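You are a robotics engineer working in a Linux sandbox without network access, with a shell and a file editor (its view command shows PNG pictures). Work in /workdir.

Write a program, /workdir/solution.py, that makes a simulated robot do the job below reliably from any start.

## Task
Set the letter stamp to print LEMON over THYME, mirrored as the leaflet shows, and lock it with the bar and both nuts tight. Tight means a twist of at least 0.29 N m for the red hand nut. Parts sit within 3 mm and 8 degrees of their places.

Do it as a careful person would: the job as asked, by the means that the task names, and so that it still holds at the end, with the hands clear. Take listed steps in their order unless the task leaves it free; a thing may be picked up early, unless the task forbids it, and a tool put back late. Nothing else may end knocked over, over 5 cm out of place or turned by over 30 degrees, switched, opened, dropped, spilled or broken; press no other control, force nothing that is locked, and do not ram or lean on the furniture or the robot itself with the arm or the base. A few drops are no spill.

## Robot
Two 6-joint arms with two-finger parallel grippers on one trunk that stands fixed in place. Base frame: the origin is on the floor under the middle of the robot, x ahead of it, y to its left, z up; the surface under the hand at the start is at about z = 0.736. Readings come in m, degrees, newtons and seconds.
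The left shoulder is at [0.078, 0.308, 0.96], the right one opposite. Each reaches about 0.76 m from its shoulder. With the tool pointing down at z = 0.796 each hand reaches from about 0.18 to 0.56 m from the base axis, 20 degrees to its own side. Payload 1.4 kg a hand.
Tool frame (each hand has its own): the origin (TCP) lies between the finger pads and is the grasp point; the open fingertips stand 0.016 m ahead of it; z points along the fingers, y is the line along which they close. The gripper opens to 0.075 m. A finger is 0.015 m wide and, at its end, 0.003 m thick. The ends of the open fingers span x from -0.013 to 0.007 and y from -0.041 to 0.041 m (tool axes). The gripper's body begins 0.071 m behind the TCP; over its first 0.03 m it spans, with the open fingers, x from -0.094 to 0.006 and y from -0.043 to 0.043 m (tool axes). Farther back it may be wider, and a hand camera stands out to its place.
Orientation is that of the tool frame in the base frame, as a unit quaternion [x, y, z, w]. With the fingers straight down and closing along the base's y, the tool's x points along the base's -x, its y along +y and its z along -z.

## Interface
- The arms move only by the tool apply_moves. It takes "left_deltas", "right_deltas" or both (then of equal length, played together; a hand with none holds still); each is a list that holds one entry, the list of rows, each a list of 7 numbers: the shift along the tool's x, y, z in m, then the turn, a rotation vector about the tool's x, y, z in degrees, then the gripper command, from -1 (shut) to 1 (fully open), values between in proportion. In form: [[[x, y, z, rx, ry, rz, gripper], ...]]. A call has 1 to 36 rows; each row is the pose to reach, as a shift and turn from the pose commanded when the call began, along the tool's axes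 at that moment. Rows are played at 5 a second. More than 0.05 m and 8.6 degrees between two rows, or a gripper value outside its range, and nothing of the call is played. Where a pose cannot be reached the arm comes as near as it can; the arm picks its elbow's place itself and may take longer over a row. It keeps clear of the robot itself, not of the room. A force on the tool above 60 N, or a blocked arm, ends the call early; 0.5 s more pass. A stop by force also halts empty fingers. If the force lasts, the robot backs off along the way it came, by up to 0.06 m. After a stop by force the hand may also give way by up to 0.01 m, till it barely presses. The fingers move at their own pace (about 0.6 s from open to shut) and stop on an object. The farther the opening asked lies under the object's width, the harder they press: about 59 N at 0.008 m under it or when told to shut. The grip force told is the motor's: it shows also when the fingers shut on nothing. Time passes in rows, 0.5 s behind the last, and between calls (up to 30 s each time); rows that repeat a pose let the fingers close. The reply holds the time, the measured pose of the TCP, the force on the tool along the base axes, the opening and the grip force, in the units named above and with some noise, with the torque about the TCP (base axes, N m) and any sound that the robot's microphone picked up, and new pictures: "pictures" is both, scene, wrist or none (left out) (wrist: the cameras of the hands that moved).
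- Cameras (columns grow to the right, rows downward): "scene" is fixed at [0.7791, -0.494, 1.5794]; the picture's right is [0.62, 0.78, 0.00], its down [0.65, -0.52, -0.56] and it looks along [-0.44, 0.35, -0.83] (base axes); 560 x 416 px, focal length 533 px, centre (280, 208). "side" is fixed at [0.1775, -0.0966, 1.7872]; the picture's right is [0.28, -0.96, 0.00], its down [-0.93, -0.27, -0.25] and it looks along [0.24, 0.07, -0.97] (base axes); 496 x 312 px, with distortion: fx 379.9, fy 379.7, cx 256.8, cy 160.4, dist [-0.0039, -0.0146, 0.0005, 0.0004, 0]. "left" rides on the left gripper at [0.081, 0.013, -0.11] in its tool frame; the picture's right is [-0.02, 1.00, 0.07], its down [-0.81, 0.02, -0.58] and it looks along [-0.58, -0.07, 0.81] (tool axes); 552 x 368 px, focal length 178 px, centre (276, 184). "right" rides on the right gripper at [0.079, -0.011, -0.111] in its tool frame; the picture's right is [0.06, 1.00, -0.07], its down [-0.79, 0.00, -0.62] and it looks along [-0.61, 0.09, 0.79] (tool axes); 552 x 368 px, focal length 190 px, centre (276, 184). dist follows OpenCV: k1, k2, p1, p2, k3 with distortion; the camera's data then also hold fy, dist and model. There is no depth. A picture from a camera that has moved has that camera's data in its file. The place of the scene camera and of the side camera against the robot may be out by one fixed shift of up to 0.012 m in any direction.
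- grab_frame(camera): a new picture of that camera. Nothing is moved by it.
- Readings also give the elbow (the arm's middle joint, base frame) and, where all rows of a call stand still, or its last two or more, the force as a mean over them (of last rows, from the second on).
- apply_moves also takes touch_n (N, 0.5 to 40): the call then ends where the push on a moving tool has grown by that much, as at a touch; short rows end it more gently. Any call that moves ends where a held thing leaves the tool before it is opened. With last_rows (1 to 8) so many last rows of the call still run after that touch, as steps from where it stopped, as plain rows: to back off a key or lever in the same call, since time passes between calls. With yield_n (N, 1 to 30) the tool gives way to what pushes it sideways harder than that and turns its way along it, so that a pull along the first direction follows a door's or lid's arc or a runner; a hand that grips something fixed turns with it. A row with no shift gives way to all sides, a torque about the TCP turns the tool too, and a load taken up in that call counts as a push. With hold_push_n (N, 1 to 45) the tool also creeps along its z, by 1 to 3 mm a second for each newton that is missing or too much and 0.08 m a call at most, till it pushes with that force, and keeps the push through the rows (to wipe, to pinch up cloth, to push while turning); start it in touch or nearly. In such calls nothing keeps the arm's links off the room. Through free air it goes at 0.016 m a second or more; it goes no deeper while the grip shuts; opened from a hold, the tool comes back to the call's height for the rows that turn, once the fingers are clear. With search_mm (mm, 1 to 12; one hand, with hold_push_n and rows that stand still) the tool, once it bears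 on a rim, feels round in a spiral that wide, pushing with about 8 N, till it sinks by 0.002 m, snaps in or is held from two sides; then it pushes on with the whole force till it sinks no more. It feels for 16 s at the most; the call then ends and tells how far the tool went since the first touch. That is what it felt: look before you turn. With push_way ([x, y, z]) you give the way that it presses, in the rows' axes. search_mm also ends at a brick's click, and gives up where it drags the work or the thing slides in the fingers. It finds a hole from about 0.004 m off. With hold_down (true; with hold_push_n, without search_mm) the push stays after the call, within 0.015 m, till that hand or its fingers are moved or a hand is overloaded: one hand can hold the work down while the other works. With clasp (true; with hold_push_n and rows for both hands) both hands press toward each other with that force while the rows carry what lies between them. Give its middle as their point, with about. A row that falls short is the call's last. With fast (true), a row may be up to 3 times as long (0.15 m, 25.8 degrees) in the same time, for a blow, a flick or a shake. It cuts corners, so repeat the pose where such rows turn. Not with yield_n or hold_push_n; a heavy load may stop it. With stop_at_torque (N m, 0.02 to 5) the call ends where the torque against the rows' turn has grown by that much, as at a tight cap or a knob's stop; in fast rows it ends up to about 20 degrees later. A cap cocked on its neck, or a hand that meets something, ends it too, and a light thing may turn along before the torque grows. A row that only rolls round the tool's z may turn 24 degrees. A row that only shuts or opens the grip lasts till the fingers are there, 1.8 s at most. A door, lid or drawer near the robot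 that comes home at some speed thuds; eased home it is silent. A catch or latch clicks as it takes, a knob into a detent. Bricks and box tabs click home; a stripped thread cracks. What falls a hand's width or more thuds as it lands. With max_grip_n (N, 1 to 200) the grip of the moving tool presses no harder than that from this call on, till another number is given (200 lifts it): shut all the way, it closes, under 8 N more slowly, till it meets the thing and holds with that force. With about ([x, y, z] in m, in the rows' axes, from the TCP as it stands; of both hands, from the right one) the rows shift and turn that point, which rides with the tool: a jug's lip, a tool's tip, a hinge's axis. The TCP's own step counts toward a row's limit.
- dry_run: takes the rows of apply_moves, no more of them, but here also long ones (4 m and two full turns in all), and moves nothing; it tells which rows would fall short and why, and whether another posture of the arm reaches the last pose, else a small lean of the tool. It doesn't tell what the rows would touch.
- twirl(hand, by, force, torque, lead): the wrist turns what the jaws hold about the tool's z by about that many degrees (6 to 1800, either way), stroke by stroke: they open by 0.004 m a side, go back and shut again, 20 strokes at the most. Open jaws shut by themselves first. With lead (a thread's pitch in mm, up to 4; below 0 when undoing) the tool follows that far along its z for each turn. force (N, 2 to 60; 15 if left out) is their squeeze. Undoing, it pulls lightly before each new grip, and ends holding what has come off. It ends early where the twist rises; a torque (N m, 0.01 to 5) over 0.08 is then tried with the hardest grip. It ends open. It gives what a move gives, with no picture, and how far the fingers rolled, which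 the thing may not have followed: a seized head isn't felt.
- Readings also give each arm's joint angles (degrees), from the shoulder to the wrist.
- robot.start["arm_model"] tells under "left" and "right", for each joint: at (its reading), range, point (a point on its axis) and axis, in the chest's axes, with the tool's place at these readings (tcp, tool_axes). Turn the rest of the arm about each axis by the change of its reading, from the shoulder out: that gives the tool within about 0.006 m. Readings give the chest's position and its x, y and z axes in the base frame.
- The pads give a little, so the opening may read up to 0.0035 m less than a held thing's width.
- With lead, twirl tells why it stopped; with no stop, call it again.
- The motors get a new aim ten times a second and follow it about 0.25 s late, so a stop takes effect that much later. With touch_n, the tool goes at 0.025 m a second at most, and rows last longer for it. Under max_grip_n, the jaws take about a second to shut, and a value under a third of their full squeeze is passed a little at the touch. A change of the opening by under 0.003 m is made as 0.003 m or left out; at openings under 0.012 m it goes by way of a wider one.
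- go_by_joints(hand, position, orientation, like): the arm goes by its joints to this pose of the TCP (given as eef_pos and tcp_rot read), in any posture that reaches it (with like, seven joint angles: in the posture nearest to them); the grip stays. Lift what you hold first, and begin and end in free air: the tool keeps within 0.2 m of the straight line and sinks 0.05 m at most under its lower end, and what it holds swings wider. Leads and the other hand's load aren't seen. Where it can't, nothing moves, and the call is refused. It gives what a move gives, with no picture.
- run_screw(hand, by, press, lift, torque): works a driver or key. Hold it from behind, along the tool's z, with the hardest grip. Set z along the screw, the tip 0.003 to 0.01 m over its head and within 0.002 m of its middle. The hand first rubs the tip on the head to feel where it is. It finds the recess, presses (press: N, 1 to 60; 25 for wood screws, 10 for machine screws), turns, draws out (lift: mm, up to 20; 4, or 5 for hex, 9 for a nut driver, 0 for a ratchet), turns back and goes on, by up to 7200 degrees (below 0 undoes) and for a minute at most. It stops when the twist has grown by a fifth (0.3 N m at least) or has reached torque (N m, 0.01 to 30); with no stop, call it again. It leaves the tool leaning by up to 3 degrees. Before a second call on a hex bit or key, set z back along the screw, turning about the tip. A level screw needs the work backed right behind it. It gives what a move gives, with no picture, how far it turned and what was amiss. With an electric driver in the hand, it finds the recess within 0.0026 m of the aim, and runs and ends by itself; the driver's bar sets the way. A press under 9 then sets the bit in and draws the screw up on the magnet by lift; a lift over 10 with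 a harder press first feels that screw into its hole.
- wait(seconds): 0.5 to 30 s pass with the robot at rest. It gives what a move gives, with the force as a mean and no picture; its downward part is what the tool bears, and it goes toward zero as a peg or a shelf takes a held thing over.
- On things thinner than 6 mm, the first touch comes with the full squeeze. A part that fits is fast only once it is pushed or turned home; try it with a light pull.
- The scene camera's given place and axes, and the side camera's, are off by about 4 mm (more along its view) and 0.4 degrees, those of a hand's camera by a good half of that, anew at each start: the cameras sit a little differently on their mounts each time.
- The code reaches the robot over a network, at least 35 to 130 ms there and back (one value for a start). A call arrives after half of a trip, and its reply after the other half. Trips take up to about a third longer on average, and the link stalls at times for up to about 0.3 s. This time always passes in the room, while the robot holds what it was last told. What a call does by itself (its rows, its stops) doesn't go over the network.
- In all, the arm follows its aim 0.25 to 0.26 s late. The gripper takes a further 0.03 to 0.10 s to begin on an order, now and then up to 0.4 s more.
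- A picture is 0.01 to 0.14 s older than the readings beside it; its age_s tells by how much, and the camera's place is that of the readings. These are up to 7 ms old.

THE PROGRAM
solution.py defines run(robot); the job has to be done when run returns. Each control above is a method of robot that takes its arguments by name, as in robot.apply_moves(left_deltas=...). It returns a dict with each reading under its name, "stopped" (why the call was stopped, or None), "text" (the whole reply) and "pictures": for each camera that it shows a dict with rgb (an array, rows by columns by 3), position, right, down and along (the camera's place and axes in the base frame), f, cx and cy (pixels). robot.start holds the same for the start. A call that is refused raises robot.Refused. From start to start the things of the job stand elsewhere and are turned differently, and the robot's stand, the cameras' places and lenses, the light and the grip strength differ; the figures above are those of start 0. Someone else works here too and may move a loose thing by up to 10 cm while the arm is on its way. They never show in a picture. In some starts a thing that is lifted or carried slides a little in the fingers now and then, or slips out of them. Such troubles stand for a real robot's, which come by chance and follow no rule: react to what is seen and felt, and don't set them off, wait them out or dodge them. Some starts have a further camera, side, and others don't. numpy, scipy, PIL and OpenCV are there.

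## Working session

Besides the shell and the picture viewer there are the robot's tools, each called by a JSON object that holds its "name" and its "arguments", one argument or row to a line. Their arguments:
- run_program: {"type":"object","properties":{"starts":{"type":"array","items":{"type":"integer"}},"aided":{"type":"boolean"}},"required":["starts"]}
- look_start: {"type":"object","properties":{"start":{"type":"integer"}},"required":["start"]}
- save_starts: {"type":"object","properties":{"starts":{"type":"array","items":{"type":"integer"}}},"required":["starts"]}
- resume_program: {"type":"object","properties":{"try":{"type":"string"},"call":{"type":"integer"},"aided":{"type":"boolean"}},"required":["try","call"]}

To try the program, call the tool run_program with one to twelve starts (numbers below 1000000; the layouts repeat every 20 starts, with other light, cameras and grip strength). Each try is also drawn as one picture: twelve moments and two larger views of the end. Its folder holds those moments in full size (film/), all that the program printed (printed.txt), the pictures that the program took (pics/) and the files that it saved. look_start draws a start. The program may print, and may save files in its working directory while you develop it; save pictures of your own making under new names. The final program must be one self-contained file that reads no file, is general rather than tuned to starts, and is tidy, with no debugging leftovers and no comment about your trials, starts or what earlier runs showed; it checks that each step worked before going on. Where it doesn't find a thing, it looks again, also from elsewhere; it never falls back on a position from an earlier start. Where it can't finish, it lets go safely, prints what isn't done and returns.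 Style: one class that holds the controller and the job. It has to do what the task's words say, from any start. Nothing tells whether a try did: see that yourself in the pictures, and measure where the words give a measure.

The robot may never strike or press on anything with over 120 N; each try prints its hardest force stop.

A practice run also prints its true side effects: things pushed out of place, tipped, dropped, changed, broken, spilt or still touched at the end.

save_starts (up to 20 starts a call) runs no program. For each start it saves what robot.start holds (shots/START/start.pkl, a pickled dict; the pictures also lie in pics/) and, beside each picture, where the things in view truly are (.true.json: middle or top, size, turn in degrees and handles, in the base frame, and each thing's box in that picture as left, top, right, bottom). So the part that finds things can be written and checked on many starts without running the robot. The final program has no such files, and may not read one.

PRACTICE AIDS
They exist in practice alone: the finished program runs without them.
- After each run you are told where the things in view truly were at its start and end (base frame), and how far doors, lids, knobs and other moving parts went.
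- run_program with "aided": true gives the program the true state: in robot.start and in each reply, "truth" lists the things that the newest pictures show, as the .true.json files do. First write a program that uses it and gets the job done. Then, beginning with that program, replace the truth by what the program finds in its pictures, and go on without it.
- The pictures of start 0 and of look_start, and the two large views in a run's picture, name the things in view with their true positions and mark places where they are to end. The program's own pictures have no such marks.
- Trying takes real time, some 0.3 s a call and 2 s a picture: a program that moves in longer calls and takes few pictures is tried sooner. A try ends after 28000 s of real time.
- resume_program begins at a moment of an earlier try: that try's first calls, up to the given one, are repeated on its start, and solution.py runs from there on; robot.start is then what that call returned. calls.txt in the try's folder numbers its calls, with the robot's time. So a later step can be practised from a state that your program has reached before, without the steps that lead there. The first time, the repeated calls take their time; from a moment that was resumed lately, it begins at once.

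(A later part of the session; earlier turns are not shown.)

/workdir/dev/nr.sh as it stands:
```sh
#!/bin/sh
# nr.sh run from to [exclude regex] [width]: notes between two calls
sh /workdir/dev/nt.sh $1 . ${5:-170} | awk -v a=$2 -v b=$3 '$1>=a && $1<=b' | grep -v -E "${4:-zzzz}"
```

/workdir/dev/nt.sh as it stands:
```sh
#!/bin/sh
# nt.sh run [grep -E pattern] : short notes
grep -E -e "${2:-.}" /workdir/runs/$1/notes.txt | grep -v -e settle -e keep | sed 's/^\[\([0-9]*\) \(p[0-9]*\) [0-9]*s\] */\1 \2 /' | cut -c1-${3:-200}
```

```bash
cd /workdir; cat src/p8_do.py
```

```text
    # ------------------------------------------------------------ picking up and putting down

    def contact_height(self, hand, aimed):
        """How far above the pose aimed at lies what the tool presses on; the readings miss a fifth of the arm's give."""
        return 1.25 * (self.tool(hand) - aimed)[2, 3]

    def touch_down(self, hand, pose, depths=(0.005, 0.009, 0.013)):
        """Lowers the tool past the pose at which it should touch; gives how far above that pose it did."""
        for depth in depths:
            self.glide(hand, shift(z=-depth) @ pose, speed=0.025)
            pressed = self.contact_height(hand, shift(z=-depth) @ pose)
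            note("  touch", (pressed - depth) * 1000, "pressed", pressed * 1000, self.reply[hand + "_ft_force"])
            if pressed * max(self.reply[hand + "_ft_force"][2] / 10, 1) > 0.003:
                break
        return pressed - depth

    def check_load(self, view):
        """Finds in a picture how the load sits between the fingers."""
        load = self.arms[view.hand].load
        in_tool = altered(view, pose=self.mount(view.hand))
        spread = [0.1, 1, 0.1, 0.1, 0.1, 0.3] if load.name == "bar" else [3, 0.5, 0.3, 0.1, 0.1, 0.1]
        matches = [match_part(in_tool, load.name, self.scale, shift(slide) @ load.held, spread, (2, 1))
                   for slide in ((0,) if load.name == "bar" else (0, -0.004, 0.004))]
        match = max(matches, key=lambda match: match.score + match.strokes - 40 * abs(match.pose - load.held)[0, 3])
        note("  load", match.score, to_vector(shift(z=-PAD) @ match.pose @ inv(load.held) @ shift(z=PAD)) / VECTOR_UNIT, match.strokes, match.outline)
        snap(match, "load")  #dev
        if match.score > (0.75 if load.name == "nut" else 0.3):
            load.held = match.pose

    def close_in(self, hand, thing, grip, height, least):
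        """Takes a look at a thing and moves to that height over its grip; gives the camera's pose."""
        view = self.look(hand)
        if thing is self.stamp:
            self.require_stamp(view)
        elif self.confirm(view, thing) < least:
            thing.checked = False
            raise InterruptedError("a part was not in its place")
        if self.settle(hand, shift(z=height) @ thing.pose @ grip, 0.0015 + height / 5) > 0.008 + height / 5:
            raise InterruptedError("the hand was hindered")
        return view.pose

    def pick(self, thing, plan):
        """Closes in on a thing by sight, feels for the surface under it if there is room, and lifts it."""
        hand, arm, grip = plan.hand, self.arms[plan.hand], turn(2, plan.slack) @ plan.grip
        opening = self.opening_for(thing, plan.width)
        surface = lowest(thing.pose, self.corners_of(thing.name)) + (thing is self.stamp) * PLATE * self.scale * MM
        low = lowest(thing.pose @ grip, finger_corners(1, 0)) - surface
        feel = low < 0.008 or self.feeling_effort(hand, thing.pose @ grip[None], thing, opening) < 12
        arm.failures.append(thing.pose @ grip)
        arm.opening = OPEN
        self.move_over(hand, thing.pose @ grip)
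        arm.opening = opening if feel else plan.width + FINGER_ROOM
        self.close_in(hand, thing, grip, 0.025, 0.3)
        eye = self.close_in(hand, thing, grip, max(0.007 - low, 0), 0.12)
        if feel:
            self.glide(hand, shift(z=0.007 - low) @ thing.pose @ grip)
            thing.pose = along_ray(thing.pose, eye, self.touch_down(hand, shift(z=-low) @ thing.pose @ grip))
            self.glide(hand, shift(z=max(0.003 - low, 0)) @ thing.pose @ grip)
            if thing is not self.stamp:
                self.close_in(hand, thing, grip, max(0.001 - low, 0), 0)
        tool = self.tool(hand)
        self.set_fingers(hand, SHUT)
        thing.held, thing.width = inv(tool) @ thing.pose @ turn(2, plan.slack), plan.width
        thing.held[1, 3] = inv(plan.grip)[1, 3]
        note("  grip", self.reply[hand + "_opening"] * 1000, plan.width * 1000, self.reply[hand + "_grasp_force"], (thing.held - inv(plan.grip))[:3, 3] * 1000)
        if not -0.004 < self.reply[hand + "_opening"] - plan.width < 0.0025:
            self.set_fingers(hand, plan.width + FINGER_ROOM)
            thing.checked = False
            raise InterruptedError("the grip missed")
        arm.load, thing.trust = thing, 1.0
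        arm.failures.pop()
        if thing is not self.stamp:
            self.rise(hand)
            self.check_load(self.look(hand))

    def rake_in(self, thing, plan):
        """Draws a part that can't be gripped where it lies nearer to an arm."""
        self.arms[plan.hand].opening = SHUT
        self.arms[plan.hand].failures.append(thing.pose @ plan.grip)
        self.move_over(plan.hand, thing.pose @ plan.grip)
        for height, least in ((0.025, 0.3), (0.01, 0)):
            self.close_in(plan.hand, thing, plan.grip, height, least)
        pose = thing.pose @ plan.grip
        pose = shift(z=self.touch_down(plan.hand, pose) - 0.005) @ pose
        self.glide(plan.hand, shift(*plan.way) @ pose, speed=0.03)
        self.rise(plan.hand)
        thing.pose, thing.checked = shift(*plan.way) @ thing.pose, False

    def release(self, hand, room=FINGER_ROOM):
        arm = self.arms[hand]
        load, arm.load = arm.load, None
        load.pose = self.tool(hand) @ load.held
        self.set_fingers(hand, load.width + room)
        self.rise(hand)
        self.set_fingers(hand, OPEN)

    def set_down(self, hand, spot):
        load = self.arms[hand].load
        self.move_over(hand, spot @ inv(load.held))
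        view = self.look(hand)
        self.check_load(view)
        self.check_spot(view, load, spot)
        self.settle(hand, shift(z=0.007) @ spot @ inv(load.held), 0.003)
        height = self.touch_down(hand, spot @ inv(load.held))
        self.glide(hand, shift(z=height - 0.001) @ spot @ inv(load.held))
        self.release(hand)
        load.pose[2, 3] = spot[2, 3]
        load.checked = self.confirm(self.look(hand), load) > 0.3 and load.name != "?"

    def put_aside(self, hand):
        """Puts the load down in the best free place."""
        load = self.arms[hand].load
        spots, costs = self.resting_places(load)
        spots, costs = spots.reshape(-1, 4, 4), (costs + self.effort(hand, spots @ inv(load.held))).ravel()
        costs += self.crowding(spots @ inv(load.held), load.width + FINGER_ROOM, load)
        if not np.isfinite(costs).any():
            raise RuntimeError(f"there is no room to put the {load.name} down")
        self.set_down(hand, spots[costs.argmin()])

    def require_stamp(self, view):
        """Makes sure that the stamp is still about where it was, and finds how the load sits."""
        before, hand = self.stamp.pose, view.hand
        if self.arms[hand].load:
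            self.check_load(view)
        if not self.locate_stamp(view):
            self.search_stamp(hand)
        elif norm((self.stamp.pose - before)[:3, 3]) < 0.02:
            return
        raise InterruptedError("the stamp was not in its place")

    def arrange_stamp(self):
        """True if the stamp is within good reach; else clears a part out of its way or moves it."""
        pending = self.pending()
        urgent = pending[:1] if pending[0] in TYPE_SEATS else pending
        handy = all(self.seat_effort(seat, self.stamp.pose[None]).min() < 2.5 for seat in urgent)
        if self.fitted and handy and not self.overhangs():
            return True
        plan = self.choose_berth()
        if plan.hand is None:
            return True
        obstacles = sorted(self.in_the_way(self.stamp_path(plan.spot)), key=lambda thing: thing.checked)
        if not obstacles:
            self.move_stamp(plan)
        elif not obstacles[0].checked:
            self.examine(obstacles[0])
        else:
            self.clear_away(obstacles[0])
        return False

    def clear_away(self, thing):
        """Moves a part out of the stamp's way; if that is much harder than was reckoned, the stamp's place is chosen anew."""
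        seat = next(seat for seat in SEATS if kind_of(seat[0]) == kind_of(thing.name))
        plan = self.plan(thing, seat, direct=False)
        if plan.cost > 5 * self.burden_of(thing):
            self.burdens[thing.name] = plan.cost / 3
        else:
            self.pick(thing, plan)
            self.set_down(plan.hand, plan.spot)

    def move_stamp(self, plan):
        self.check_spot(self.view_from_above([plan.hand], plan.spot[:3, 3], 0.24, TRAVEL_HEIGHT) or self.look(plan.hand), self.stamp, plan.spot)
        self.pick(self.stamp, plan)
        path = self.stamp_path(plan.spot)[::2] @ inv(self.stamp.held)
        if BAR_SEAT in self.fitted:
            self.glide(plan.hand, *shift(z=-0.002) @ path, speed=0.04)
        else:
            self.glide(plan.hand, *shift(z=0.018) @ path, speed=0.05)
            self.touch_down(plan.hand, path[-1])
        self.release(plan.hand)
        self.require_stamp(self.look(plan.hand))

    # ------------------------------------------------------------ fitting the parts

    def load_offset(self, hand, seat):
        """Shift and turn of the load from its seat."""
        return to_vector(inv(self.seat_pose(seat)) @ self.tool(hand) @ self.arms[hand].load.held)

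    def seating(self, hand, seat):
        """The tool's pose in which the load is in its seat."""
        place = self.seat_pose(seat)
        return (upright(hand, place) if seat[0] == "nut" else place) @ inv(self.arms[hand].load.held)

    def guide(self, hand, *poses, speed=0.025):
        """Moves the load along straight lines."""
        self.glide(hand, *(pose @ inv(self.arms[hand].load.held) for pose in poses), speed=speed)

    def gauge_load(self, hand, pose):
        """Rests the load in a pose, to learn how far it is from the camera; False if it finds no rest there."""
        load = self.arms[hand].load
        self.guide(hand, shift(z=0.007) @ pose, speed=0.06)
        height, tool = self.touch_down(hand, pose @ inv(load.held), (0.005, 0.009)), self.tool(hand)
        rests = -0.0065 < height < 0.01
        if rests:
            load.held = inv(tool) @ along_ray(tool @ load.held, tool @ self.mount(hand), -height)
        return rests

    def aim_at(self, hand, seat, loose=()):
        """Renews the stamp's pose from close by, but keeps the height at which the seat was felt."""
        felt = self.seat_pose(seat)[2, 3]
        self.locate_stamp(self.look(hand), loose)
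        self.stamp.pose = shift(z=felt - self.seat_pose(seat)[2, 3]) @ self.stamp.pose

    def press_along(self, hand, poses):
        """Moves the load through poses; gives the height at which it ends."""
        path = poses @ inv(self.arms[hand].load.held)
        self.follow(hand, path[1:])
        return poses[-1, 2, 3] + self.contact_height(hand, path[-1])

    def insert_block(self, hand, seat, attempt):
        """Dips one corner of the tilted block into the pocket, slides it into the pocket's corner and rights it there.

        That pushes the stamp a little toward the corner's side, so the side with more room is taken.
        """
        def poses(side, *steps):
            return self.seat_pose(seat) @ [dipped(self.scale, side, *step) for step in steps]

        def cost(side):
            pushed = self.stamp.pose @ shift(y=0.008 * side)
            room = min(self.footing_of(pushed), self.room_at(self.rim_of(pushed), self.stamp).min(), 0.03)
            inward = side * seat[2] < 0
            return (self.effort(hand, poses(side, (0, 0, 0)) @ inv(load.held))[0]
                    + (-1)**attempt * (inward * (1.5 if len(self.fitted) > 4 else 0.2) + ((0.03 - room) / 0.015)**2))

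        load = self.arms[hand].load
        side = min((-1, 1), key=cost)
        on_rim = self.seat_pose(seat) @ shift(-0.009, 0.005 * np.sign(seat[2]), POCKET_DEPTH * self.scale * MM)
        self.guide(hand, shift(z=0.032) @ on_rim, speed=0.08)
        if not self.gauge_load(hand, on_rim):
            return False
        self.guide(hand, shift(z=0.005) @ on_rim, *poses(side, (0, 4, 5)), speed=0.04)
        self.aim_at(hand, seat)
        path = poses(side, *insertion((3.5, 2, 5, 3.5, 0.5)[attempt]))
        self.settle(hand, path[0] @ inv(load.held), 0.0015)
        height = self.press_along(hand, path) - self.seat_pose(seat)[2, 3]
        note("  insert", side, height * 1000, self.load_offset(hand, seat) / VECTOR_UNIT, self.reply[hand + "_ft_force"], "attempt", attempt)
        return abs(height) < 0.004

    def stud_top(self, hand, seat):
        """Pose of the top of the stud that a part goes onto first, turned as the part is then."""
        top = self.seat_pose((None, seat[1] or STUD_X, 0, PLATE + STUD))
        return upright(hand, top) if seat[0] == "nut" else top

    def hook_on(self, hand, seat, hole=0.0, pitch=0.0):
        """Taps the load on the stud, beside its hole and then in a spiral round it; True once it has sunk onto the stud.

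        Where a tap ends higher than those before, they had sunk unnoticed, and the spiral begins anew.
        """
        def poised(x, y):
            return self.stud_top(hand, seat) @ turn(1, pitch) @ shift(x - hole, y)

        self.guide(hand, shift(z=0.012) @ poised(0, 0), speed=0.06)
        self.aim_at(hand, seat)
        if not self.gauge_load(hand, poised(0.005 + hole / 16, 0)):
            return False
        level, misses, grip = 0.0, 0, inv(self.arms[hand].load.held)
        for _ in range(20):
            offset = spiral(0.8 * MM, 20)[misses] - [pitch * 0.1 * MM, 0]
            self.glide(hand, shift(z=0.007) @ self.tool(hand), shift(z=level + 0.007) @ poised(*offset) @ grip)
            self.aim_at(hand, seat)
            self.settle(hand, shift(z=level + 0.005) @ poised(*offset) @ grip, 0.0015)
            rise = self.touch_down(hand, shift(z=level) @ poised(*offset) @ grip, [0.006])
            note("  tap", offset * 1000, rise * 1000, self.load_offset(hand, seat)[:3] * 1000, spy(self, hand, seat))
            if rise < -0.0018:
                self.aim_at(hand, seat)
                miss = (self.tool(hand) @ inv(grip) @ shift(hole) - self.stud_top(hand, seat))[:2, 3]
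                note("  miss", miss * 1000)
                return norm(miss) < 0.007
            level, misses = (level + rise, 0) if rise > 0.002 else (level + rise / 2, misses + 1)
        return False

    def feel(self, hand, pose, most=0.0):
        """How far above a pose the shut fingertips touch something that stands `most` above it at the most."""
        self.arms[hand].opening = SHUT
        self.move_over(hand, pose)
        self.settle(hand, shift(z=most + 0.008) @ pose, 0.002)
        return self.touch_down(hand, pose, np.arange(0.005 - most, 0.016, 0.005))

    def rub_home(self, hand):
        """Rubs with the fingertips on the far end of the bar until it lies as low as the plate beside it says it should."""
        beside = self.on_far_end() @ shift(0.016, [-0.022, 0.022], self.size_of("bar")[2])
        pose = shift(z=self.feel(hand, beside[self.effort(hand, beside).argmin()])) @ self.on_far_end()
        height, angles = self.feel(hand, pose, STUD * MM), np.linspace(0, 4 * np.pi, 21)
        for radius in (0.004, 0.004, 0.006, 0.006, 0.008, 0.008):
            note("  bar end", height * 1000)
            if height < 0.003:
                break
            self.follow(hand, shift(radius * np.cos(angles), radius * np.sin(angles), height - 0.004) @ pose)
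            height += self.touch_down(hand, shift(z=height) @ pose, np.arange(0.005, height + 0.012, 0.006))
        return -0.005 < height < 0.003

    def lay_bar(self, hand, seat, attempt):
        """Hooks the held end of the bar onto its stud and lowers the bar between the rows."""
        hole = STUD_X * self.scale * MM
        if not self.hook_on(hand, seat, hole, BAR_PITCH):
            return False
        for steps, short in ((SINKING, 0.005), (wobble(LOWERING, [3.5, 0, 0, 0, 0], 14), 0.012)):
            path = hooked(self.stud_top(hand, seat), hole, *steps.T)
            height = self.press_along(hand, path) - path[-1, 2, 3]
            note("  lower", height * 1000, self.load_offset(hand, seat) / VECTOR_UNIT, self.reply[hand + "_ft_force"], spy(self, hand, seat))
            if height > short:
                raise InterruptedError("the bar did not go down")
        return True

    def on_far_end(self, stamps=None):
        """The tool's pose in which the fingertips rest on the far end of the seated bar."""
        return self.seat_pose((None, -56, 0, PLATE + SIZE["bar"][2]), stamps) @ DOWN @ shift(z=-TIP)

    def start_nut(self, hand, seat, attempt):
        """Sets the nut on its stud and turns it a little under light pressure, so that the thread takes."""
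        if not self.hook_on(hand, seat):
            return False
        self.press_along(hand, upright(hand, shift(z=-0.009) @ self.stud_top(hand, seat), 30 * ease(8)))
        note("  started", spy(self, hand, seat))
        return True

    def is_seated(self, hand, seat):
        """Whether the part that has just been let go is in its seat: the bar is felt, the others are looked at."""
        if seat[0] == "bar":
            self.aim_at(hand, seat, (seat,))
            return self.rub_home(hand)
        for roll in (None, 0, 70, -70):
            view = self.look(hand) if roll is None else self.view_from_above(
                [hand], self.seat_pose(seat)[:3, 3], 0.18, TRAVEL_HEIGHT, roll)
            if view and self.locate_stamp(view, (seat,)):
                if shows_part(view, seat[0], self.seat_pose(seat), self.scale):
                    return True
                note("  letter not read", roll)
        return False

    def take_back(self, hand, thing, seat):
        """Grips a part again that is not in its seat as it should be."""
        self.rise(hand)
        self.arms[hand].opening = thing.width + 0.01
        self.move_over(hand, self.seat_pose(seat) @ inv(thing.held))
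        self.aim_at(hand, seat, (seat,))
        for height in (0.02, 0):
            self.settle(hand, self.seat_pose(seat) @ shift(z=height) @ inv(thing.held), 0.002)
        self.set_fingers(hand, SHUT)
        self.arms[hand].load = thing

    def brace_stamp(self, hand, seat):
        """Stands the shut fingers beside the stamp's far end and leaves them there."""
        self.require_stamp(self.view_from_above([hand], self.middle_of(self.stamp), 0.2, TRAVEL_HEIGHT) or self.look(hand))
        poses, costs = (values[0] for values in self.bracing_effort(hand, seat, self.stamp.pose[None]))
        pose = poses[(costs + self.crowding(poses, SHUT, self.stamp)).argmin()]
        off = shift(*0.012 * np.sign(seat[1]) * self.stamp.pose[:2, 1])
        self.arms[hand].opening = SHUT
        self.move_over(hand, off @ pose)
        self.glide(hand, off @ pose, pose)
        self.arms[hand].parked = True

    def turn_nut(self, hand, poses, drag):
        """Turns the held nut by half a turn, or in small steps from where it resists; gives the twist that it took at the end."""
        roll, twist = -90, 0.0
        while roll < 82 and twist < TIGHT:
            rolls = np.linspace(roll, 90, 2 + int(90 - roll) // 6)
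            resisted = not self.follow(hand, poses(rolls, -0.004), stop_at_torque=0.25)
            roll = max(roll, to_vector(inv(poses(0)) @ self.tool(hand))[5]) if resisted else 90
            twist = 0.0 if resisted else self.reply[hand + "_torque"][2] - drag
            note("  stroke", resisted, roll, twist, self.reply[hand + "_opening"] * 1000, self.reply[hand + "_ft_force"], spy(self, hand, self.pending()[0]))
            while (resisted or 0.15 < twist < TIGHT) and roll < 100:
                resisted, roll = False, roll + 4
                self.follow(hand, poses(np.array([roll - 2, roll]), -0.004))
                twist = self.reply[hand + "_torque"][2] - drag
                note("  step", roll, twist, self.reply[hand + "_ft_force"], self.reply[other_than(hand) + "_ft_force"])
        if twist > 0.1:
            self.glide(hand, poses(roll - 10 * twist), speed=0.02)
        return twist

    def tighten(self, seat):
        """Screws a nut down in half turns until the twist has risen enough, while the other hand braces the stamp."""
        def poses(roll, lift=0.0):
            return upright(hand, shift(z=height + lift) @ self.seat_pose(seat), roll) @ grip

        hand, grips = HANDS[self.seat_effort(seat, self.stamp.pose[None]).argmin()], grips_of("nut", self.scale)
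        grip, (width, _, thickness) = grips.poses[grips.fitting.argmin()], self.size_of("nut")
        height, drags = 0.0, [0.1]
        if not self.is_seated(hand, seat):
            self.fitted = self.fitted[:-1]
            raise InterruptedError("the nut has come off")
        self.brace_stamp(other_than(hand), seat)
        self.move_over(hand, poses(0))
        self.require_stamp(self.look(hand))
        height = self.feel(hand, poses(0, thickness - lowest(grip, finger_corners(1, 0))), 0.006)
        self.glide(hand, poses(0, 0.022))
        self.set_fingers(hand, width + FINGER_ROOM)
        self.aim_at(hand, seat)
        for _ in range(24):
            self.glide(hand, poses(0, 0.022), poses(-90, 0.022), speed=0.1)
            self.glide(hand, poses(-90))
            self.set_fingers(hand, SHUT)
            if abs(self.reply[hand + "_opening"] - width) > 0.004:
                raise InterruptedError("the grip missed the nut")
            twist = self.turn_nut(hand, poses, np.median(drags))
            if twist < 0.1:
                drags.append(self.reply[hand + "_torque"][2])
                height -= THREAD / 2 * MM
            self.set_fingers(hand, width + 0.007)
            self.glide(hand, shift(z=0.022) @ self.tool(hand), speed=0.1)
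            self.arms[hand].opening = width + FINGER_ROOM
            if twist >= TIGHT:
                self.tight += (seat,)
                self.locate_stamp(self.look(hand))
                note("TIGHT", twist, seated(self, seat))
                return
        raise InterruptedError("the nut did not tighten")

    def fit_part(self, seat):
        """Fits a part, or else brings it to where it can be taken in a better grip."""
        self.berth = self.stamp.pose
        thing = self.find(seat[0])
        reach = self.reach_effort(thing, thing.pose[None])[0]
        if reach > (30 if thing.name in STROKES else 5) and (plan := self.plan_rake(thing)).cost < 2 * reach:
            self.rake_in(thing, plan)
            return
        if np.isinf(reach) or np.isinf((plan := self.plan(thing, seat, direct=thing.name == seat[0])).cost):
            if thing.name == seat[0]:
                raise RuntimeError(f"the {seat[0]} can't be brought to its seat")
            self.forget(thing)
            return
        self.pick(thing, plan)
        hand = plan.hand
        if plan.spot is not None:
            self.set_down(hand, plan.spot)
            self.relays += 1
            return
        way = {"block": self.insert_block, "bar": self.lay_bar, "nut": self.start_nut}[kind_of(seat[0])]
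        self.arms[hand].failures.append(self.seating(hand, seat))
        for attempt in range(5):
            self.move_over(hand, self.seating(hand, seat))
            self.require_stamp(self.look(hand))
            if way(hand, seat, attempt):
                break
        else:
            raise InterruptedError("a part did not go in")
        self.release(hand, 0.007)
        if not self.is_seated(hand, seat):
            self.take_back(hand, thing, seat)
            raise InterruptedError("a part was not in its seat")
        self.forget(thing)
        self.arms[hand].failures.pop()
        self.fitted, self.relays, self.burdens = self.fitted + (seat,), 0, {}
        note("FITTED", seat, seated(self, seat))

    # ------------------------------------------------------------ the job

    def free(self, hand):
        """Empties and raises a hand."""
        arm, opening = self.arms[hand], self.reply[hand + "_opening"]
        load = arm.load
        if load and opening < 0.4 * load.width:
            arm.load, load.checked, pose = None, False, self.tool(hand) @ load.held
            load.pose = shift(*pose[:2, 3], self.table) @ turn(2, heading(pose[:, 0]))
            note("DROPPED", load.name)
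        elif load and load is self.stamp:
            self.touch_down(hand, shift(z=self.table - (self.tool(hand) @ load.held)[2, 3]) @ self.tool(hand))
            self.release(hand)
        elif load:
            self.put_aside(hand)
        elif arm.opening == SHUT and opening > 0.003:
            self.set_fingers(hand, opening + 0.008)
        self.rise(hand)

    def recover(self):
        """Frees both hands; where one is hindered, the other makes way for the next try."""
        for hand in HANDS:
            try:
                self.free(hand)
            except InterruptedError:
                self.travel(other_than(hand), PARK[other_than(hand)])
                raise

    def advance(self):
        """Takes the next step of the job."""
        seat = self.pending()[0]
        if self.ground is None:
            self.look_round()
        elif self.arrange_stamp():
            (self.tighten if seat in self.fitted else self.fit_part)(seat)

    def work(self):
        restore(self)  #dev
        steps = Counter()
        while self.pending():
            steps[self.pending()[0]] += 1
            if steps[self.pending()[0]] > (16 if self.fitted else 30) or self.reply["t"] > PATIENCE:
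                raise RuntimeError("there were too many setbacks")
            try:
                self.recover()
                keep(self)  #dev
                self.advance()
            except (InterruptedError, self.robot.Refused) as setback:
                note("SETBACK", setback)

    def withdraw(self):
        """Lets go of everything and takes both hands clear."""
        for _ in range(3):
            with suppress(InterruptedError, RuntimeError, self.robot.Refused):
                self.recover()
                keep(self)  #dev
                for hand in HANDS:
                    self.arms[hand].opening, self.arms[hand].parked = OPEN, False
                    self.park(hand)
                return

    def run(self):
        try:
            self.work()
        except RuntimeError as reason:
            note("GAVE UP", reason)
            print(f"Not done, as {reason}: " + ", ".join(seat[0] for seat in self.pending()))
        self.withdraw()


def run(robot):
    StampSetter(robot).run()
```

```bash
cd /workdir; sh dev/nr.sh 047_start337 640 882 "zzzz" 170 | tail -120; ls runs/047_start337
```

```text
640 p176 load 0 [0.74 0.01 -0.28 0 0 0] 0 0
642 p177 load 0 [1.1 0.01 -0.41 0 0 0] 0 0
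642 p177 stamp [0.64 0.63] 0.47 [1 -0.67 -0.12 1.1 -0.33 0.58]
644 p178 stamp [0.65 0.64] 0.5 [-0.7 -1.1 2.7 0.86 -0.12 -0.29]
646 p178 touch 1.92 pressed 6.92 [-12.4 -3 1.9]
648 p179 stamp [0.66 0.66] 0.51 [-1.5 -1 2.8 1.1 -0.22 -0.06]
652 p179 touch -1.54 pressed 4.46 [-10.1 -3.2 6.1]
653 p180 tap [-1.4 0] -1.54 [2.1 -0.47 32.9] true [-0.6, -2.2, 34.8] yaw 1 tilt 13[(-101.0, 0)][]
655 p181 stamp [0.59 0.59] 0.52 [-0.11 0.29 3 0.9 -0.18 -0.09]
659 p181 touch -0.62 pressed 5.38 [10.5 3.9 3.2]
660 p182 tap [-2 0.54] -0.62 [1.8 -1.7 32.7] true [-0.6, -2.2, 33.8] yaw 1 tilt 12[(-101.0, 0)][]
662 p183 stamp [0.6 0.6] 0.52 [1.1 0.6 1.6 1.1 -0.01 0.21]
666 p183 touch -0.05 pressed 5.95 [7.7 2.7 10.8]
667 p184 tap [-1.3 -1.1] -0.05 [0.65 1.2 33.1] true [-2.0, -0.4, 34.8] yaw 1 tilt 13[(-101.0, 0)][]
669 p185 stamp [0.61 0.6] 0.52 [2.2 -1.7 2.8 0.61 -0.18 0.01]
673 p185 touch -7.42 pressed -1.42 [13.5 5.2 -2.9]
674 p186 tap [-0.56 1.1] -7.42 [2.2 0.81 26.8] true [1.2, -0.8, 26.8] yaw 1 tilt 12[(-101.0, 0)][]
675 p187 stamp [0.56 0.56] 0.55 [-1.4 0.68 1.9 1.1 -0.07 0.26]
675 p187 miss [-0.13 1.6]
677 p188 lower 7.86 [2.2 -1 23.1 -0.74 8.7 0] [9.7 5.1 6.7] true [1.4, -1.8, 24.8] yaw 1 tilt 8[(-101.0, 0)][]
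677 p188 SETBACK the bar did not go down
680 p189 load 0.89 [-1.5 -0.02 0.59 -0 -0 -0] 0 0.97
682 p189 touch -0.44 pressed 4.56 [-8.4 -5.3 5.3]
689 p190 confirm bar [0.88 0.88] 0.98 0 1 [-1.7 0.53 0.01 0 -0 0.53]
689 p190 berth 13.66 work [13.1] [0.48 -0.24] 90 from [0.53 -0.21] 80.06 right 136 [] 34.41
693 p192 stamp [0.64 0.65] 0.99 [0.06 4 -0.78 -0.13 0.57 -1]
695 p193 stamp [0.66 0.66] 0.97 [0.94 0.2 0.36 -0.41 0.48 0.19]
699 p193 touch -2.19 pressed 2.81 [-10.5 -0.7 7.2]
700 p193 touch -1.73 pressed 7.27 [-0.3 -0.2 11.8]
702 p193 grip 5.2 5.15 55.9 [0.5 0 0.98]
704 p193 touch -0.91 pressed 4.09 [5.5 -1.4 9.2]
710 p194 stamp [0.63 0.63] 0.98 [-1 -0.93 0.07 -0.12 0.22 -0.26]
710 p194 berth 9.09 work [13.1] [0.48 -0.24] 89.54 from [0.48 -0.24] 89.54 None 0 [] 39.4
710 p194 plan bar right cost 1.78 take 1.69 grip 59 slack 0 tilt 14.02 direct
712 p195 confirm bar [0.88 0.88] 0.98 0 1 [-0.89 -0.83 -0 -0 0.01 0.02]
714 p196 confirm bar [0] 0.56 0 1 [-4.6 3.9 0.02 -0 0 -0.58]
714 p196 SETBACK a part was not in its place
715 p196 berth 9.09 work [13.1] [0.48 -0.24] 89.54 from [0.48 -0.24] 89.54 None 0 [] 39.4
717 p197 near bar 0.02 []
717 p197 near bar 0.14 [[bar 0.89] [bar 0.85] [bar 0.84]]
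717 p197 at (4,6,0;1)
719 p198 near bar 0.02 [[bar 0.87]]
719 p198 at (4,2,0;1)
719 p198 plan bar right cost 5.89 take 0.35 grip 34 slack 0 tilt 21.07 [0.51 -0.06]
721 p199 confirm bar [0.88 0.88] 0.98 0 1 [4.8 1.6 -0 -0.02 0 0.32]
723 p200 confirm bar [0.88 0.88] 0.98 0 1 [-1.9 0.61 -0.04 -0.01 -0.02 0.02]
726 p200 touch -0.1 pressed 4.9 [-9.8 -4.9 8.4]
728 p201 confirm bar [0.8 0.8] 0.89 0 1 [1.8 0.12 -0.12 -0.01 -0.03 -0.07]
731 p201 grip 16.3 16.69 55.8 [0.29 0 1.5]
733 p202 load 0.91 [2.5 -0.38 -0.94 -0.04 0.18 0.17] 0 0.98
735 p203 load 0.91 [-0.06 -0.03 -0.04 0.04 0.21 -0.04] 0 0.98
737 p203 touch -0.23 pressed 4.77 [4 2.6 8]
744 p204 confirm bar [0.87 0.87] 0.97 0 1 [0.53 1.5 0.02 -0 0.01 0.17]
744 p204 berth 9.09 work [13.1] [0.48 -0.24] 89.54 from [0.48 -0.24] 89.54 None 0 [] 39.4
744 p204 plan bar right cost 1.4 take 1.31 grip 59 slack 0 tilt 14.13 direct
746 p205 confirm bar [0.88 0.88] 0.98 0 1 [3.9 0.51 0 0.01 0.01 -0.05]
748 p206 confirm bar [0.88 0.88] 0.98 0 1 [0.18 0.79 0.05 0.01 0.03 0.3]
751 p206 touch 0.74 pressed 5.74 [-3.5 -2.6 9.1]
753 p207 confirm bar [0.87 0.87] 0.97 0 1 [-0.59 -0.06 0.09 -0 0.03 -0.27]
756 p207 grip 16.3 16.69 55.8 [0.95 0 0.74]
758 p208 load 0.96 [1 0.23 -0.05 0.03 0.22 0.06] 0 0.98
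760 p209 load 0.88 [-0.47 -0.08 0.38 0.04 0.23 0.12] 0 0.94
760 p209 stamp [0.62 0.62] 0.53 [-2.3 -2.1 1.2 0.89 -0.39 0.13]
762 p210 stamp [0.68 0.69] 0.52 [0.47 1.3 0.68 1.1 -0.27 0.12]
764 p210 touch -2.3 pressed 2.7 [-1 0.2 6.1]
765 p210 touch -2.82 pressed 6.18 [2 2.8 12.3]
767 p211 stamp [0.64 0.64] 0.53 [-1.5 -1.3 1.8 0.95 -0.44 -0.33]
771 p211 touch 0.54 pressed 6.54 [6.2 3 12.1]
772 p212 tap [-1.4 0] 0.54 [0.94 -0.24 35] true [-1.0, -1.0, 33.8] yaw -180 tilt 12[(-91.0, 0)][]
774 p213 stamp [0.63 0.63] 0.53 [-0.26 0.87 1.9 1.1 -0.14 0.11]
778 p213 touch 0.46 pressed 6.46 [4 3.1 14.9]
779 p214 tap [-2 0.54] 0.46 [-0.05 4.1 35.3] true [-1.1, 4.0, 33.8] yaw -180 tilt 12[(-91.0, 0)][]
781 p215 stamp [0.59 0.59] 0.52 [0.11 0.28 0.91 1.1 -0.03 0.09]
783 p215 touch 0.52 pressed 6.52 [5.8 3.2 11.6]
784 p216 tap [-1.3 -1.1] 0.52 [0.49 -1 35.3] true [-1.0, -1.0, 33.8] yaw -179 tilt 12[(-91.0, 0)][]
786 p217 stamp [0.66 0.66] 0.52 [1.9 -0.3 1.9 1.2 -0.03 0.06]
788 p217 touch -7.08 pressed -1.08 [1 0.7 1.3]
789 p218 tap [-0.56 1.1] -7.08 [1.8 0.61 29.2] true [1.0, 1.0, 25.8] yaw -179 tilt 12[(-91.0, 0)][]
790 p219 stamp [0.61 0.61] 0.55 [-1.2 0.15 0.97 1.1 -0.43 -0.08]
790 p219 miss [-0.6 1.2]
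792 p220 lower 0.49 [1.9 -0.52 17.1 0.12 8.7 0.32] [6.8 3.6 -2.7] true [0.0, -1.0, 13.8] yaw -179 tilt 7[(-91.0, 0)][]
795 p221 lower 4.04 [0.82 1.1 -0.83 0.27 -0.5 0.17] [-7.9 -3.2 2.9] true [-1.0, -1.0, 1.8] yaw -180 tilt 1[(-90.0, 0)][]
800 p222 stamp [0.49 0.49 0.49] 1 [-1.8 0.85 1.3 1.1 0.19 0.98]
803 p222 touch -3.86 pressed 1.14 [4.3 1.8 6.8]
804 p222 touch -3.51 pressed 6.49 [1.7 0.8 12.6]
809 p222 touch 10.77 pressed -1.23 [-8.8 -0.6 0.5]
810 p222 touch 6.93 pressed -0.07 [0.5 0.6 2.8]
811 p222 touch 2.27 pressed 0.27 [1.4 0.2 1.2]
812 p222 touch 0.27 pressed 3.27 [0.4 0.3 6.1]
812 p222 bar end 0.27
812 p222 FITTED [bar 0 0 32] true [-1.0, 0.0, -0.2] yaw -180 tilt 0
813 p222 berth 10.92 work [4.7] [0.46 -0.01] 90 from [0.48 -0.25] 90.61 right 6 [] 16
817 p224 stamp [0.52 0.52 0.52] 1 [1.1 1.2 -0.18 1.6 -0.18 -0.35]
819 p225 stamp [0.5 0.5 0.49] 0.99 [-0.98 0.25 0.08 1.9 -0.33 -0.04]
822 p225 touch 0.16 pressed 5.16 [0.4 1.3 9.2]
824 p225 grip 48.1 49.26 56.1 [0.27 0 0.17]
832 p226 stamp [0.58 0.58] 1 [0.75 -2.2 2.4 1.4 -0.65 -0.21]
832 p226 berth 9.27 work [4.7] [0.46 -0.01] 90 from [0.46 -0.04] 89.16 right 6 [] 16
836 p228 stamp [0.53 0.53 0.53] 1 [-1.5 -0.22 1.4 1.4 -0.61 -0.16]
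838 p229 stamp [0.55 0.55] 0.99 [0.45 0.18 1.7 1.4 -0.7 -0.14]
843 p229 touch 0.56 pressed 5.56 [-0.5 0.9 10]
845 p229 grip 48.5 49.26 56.2 [-0.21 0 1.7]
846 p229 SETBACK the load slipped out
846 p229 DROPPED stamp
847 p229 berth 9.59 work [4.7] [0.46 -0.01] 90 from [0.46 -0.05] 88.05 right 7 [] 12
851 p231 stamp [0.02 0.03 0.05] 1 [11.1 0.53 1.3 0.81 0.35 0.51]
854 p232 stamp [0.29 0.43 0.43] 1 [11.3 -4 3.7 -0.28 -0.93 1.7]
854 p232 SETBACK the stamp was not in its place
854 p232 berth 9.71 work [4.7] [0.46 -0.01] 90 from [0.46 -0.04] 89.76 left 21 [] 12
859 p234 stamp [0.41 0.26 0.31] 1 [-0.82 2.6 -1.5 -0.2 0.29 -0.02]
862 p235 stamp [0.37 0.37 0.37] 1 [0.12 2.6 2.1 -0.75 0.49 -0.41]
864 p236 stamp [0.31 0.14 0.16] 1 [1.2 5 3 -0.95 -0.27 0.04]
866 p237 stamp [0.4 0.41 0.41] 1 [-9.5 6.4 3.7 -0.35 1.1 -0.21]
870 p241 spot 0.99
872 p242 stamp [0.27 0.18 0.18] 1 [3.8 1.1 -0.6 -0.3 0.38 -0.57]
874 p243 stamp [0.35 0.3 0.28] 1 [3.9 0.29 2.8 -0.65 0.25 -0.6]
878 p247 spot 1.29
880 p248 stamp [0.34 0.21 0.2] 1 [2.9 -2.7 0.48 0.09 -0.27 -0.73]
880 p248 GAVE UP the stamp is not in view
882 p248 cpu 389.48
calls.txt
film
film.png
log.pkl
notes.txt
pics
printed.txt
snaps.pkl
solution.py
states.pkl
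```

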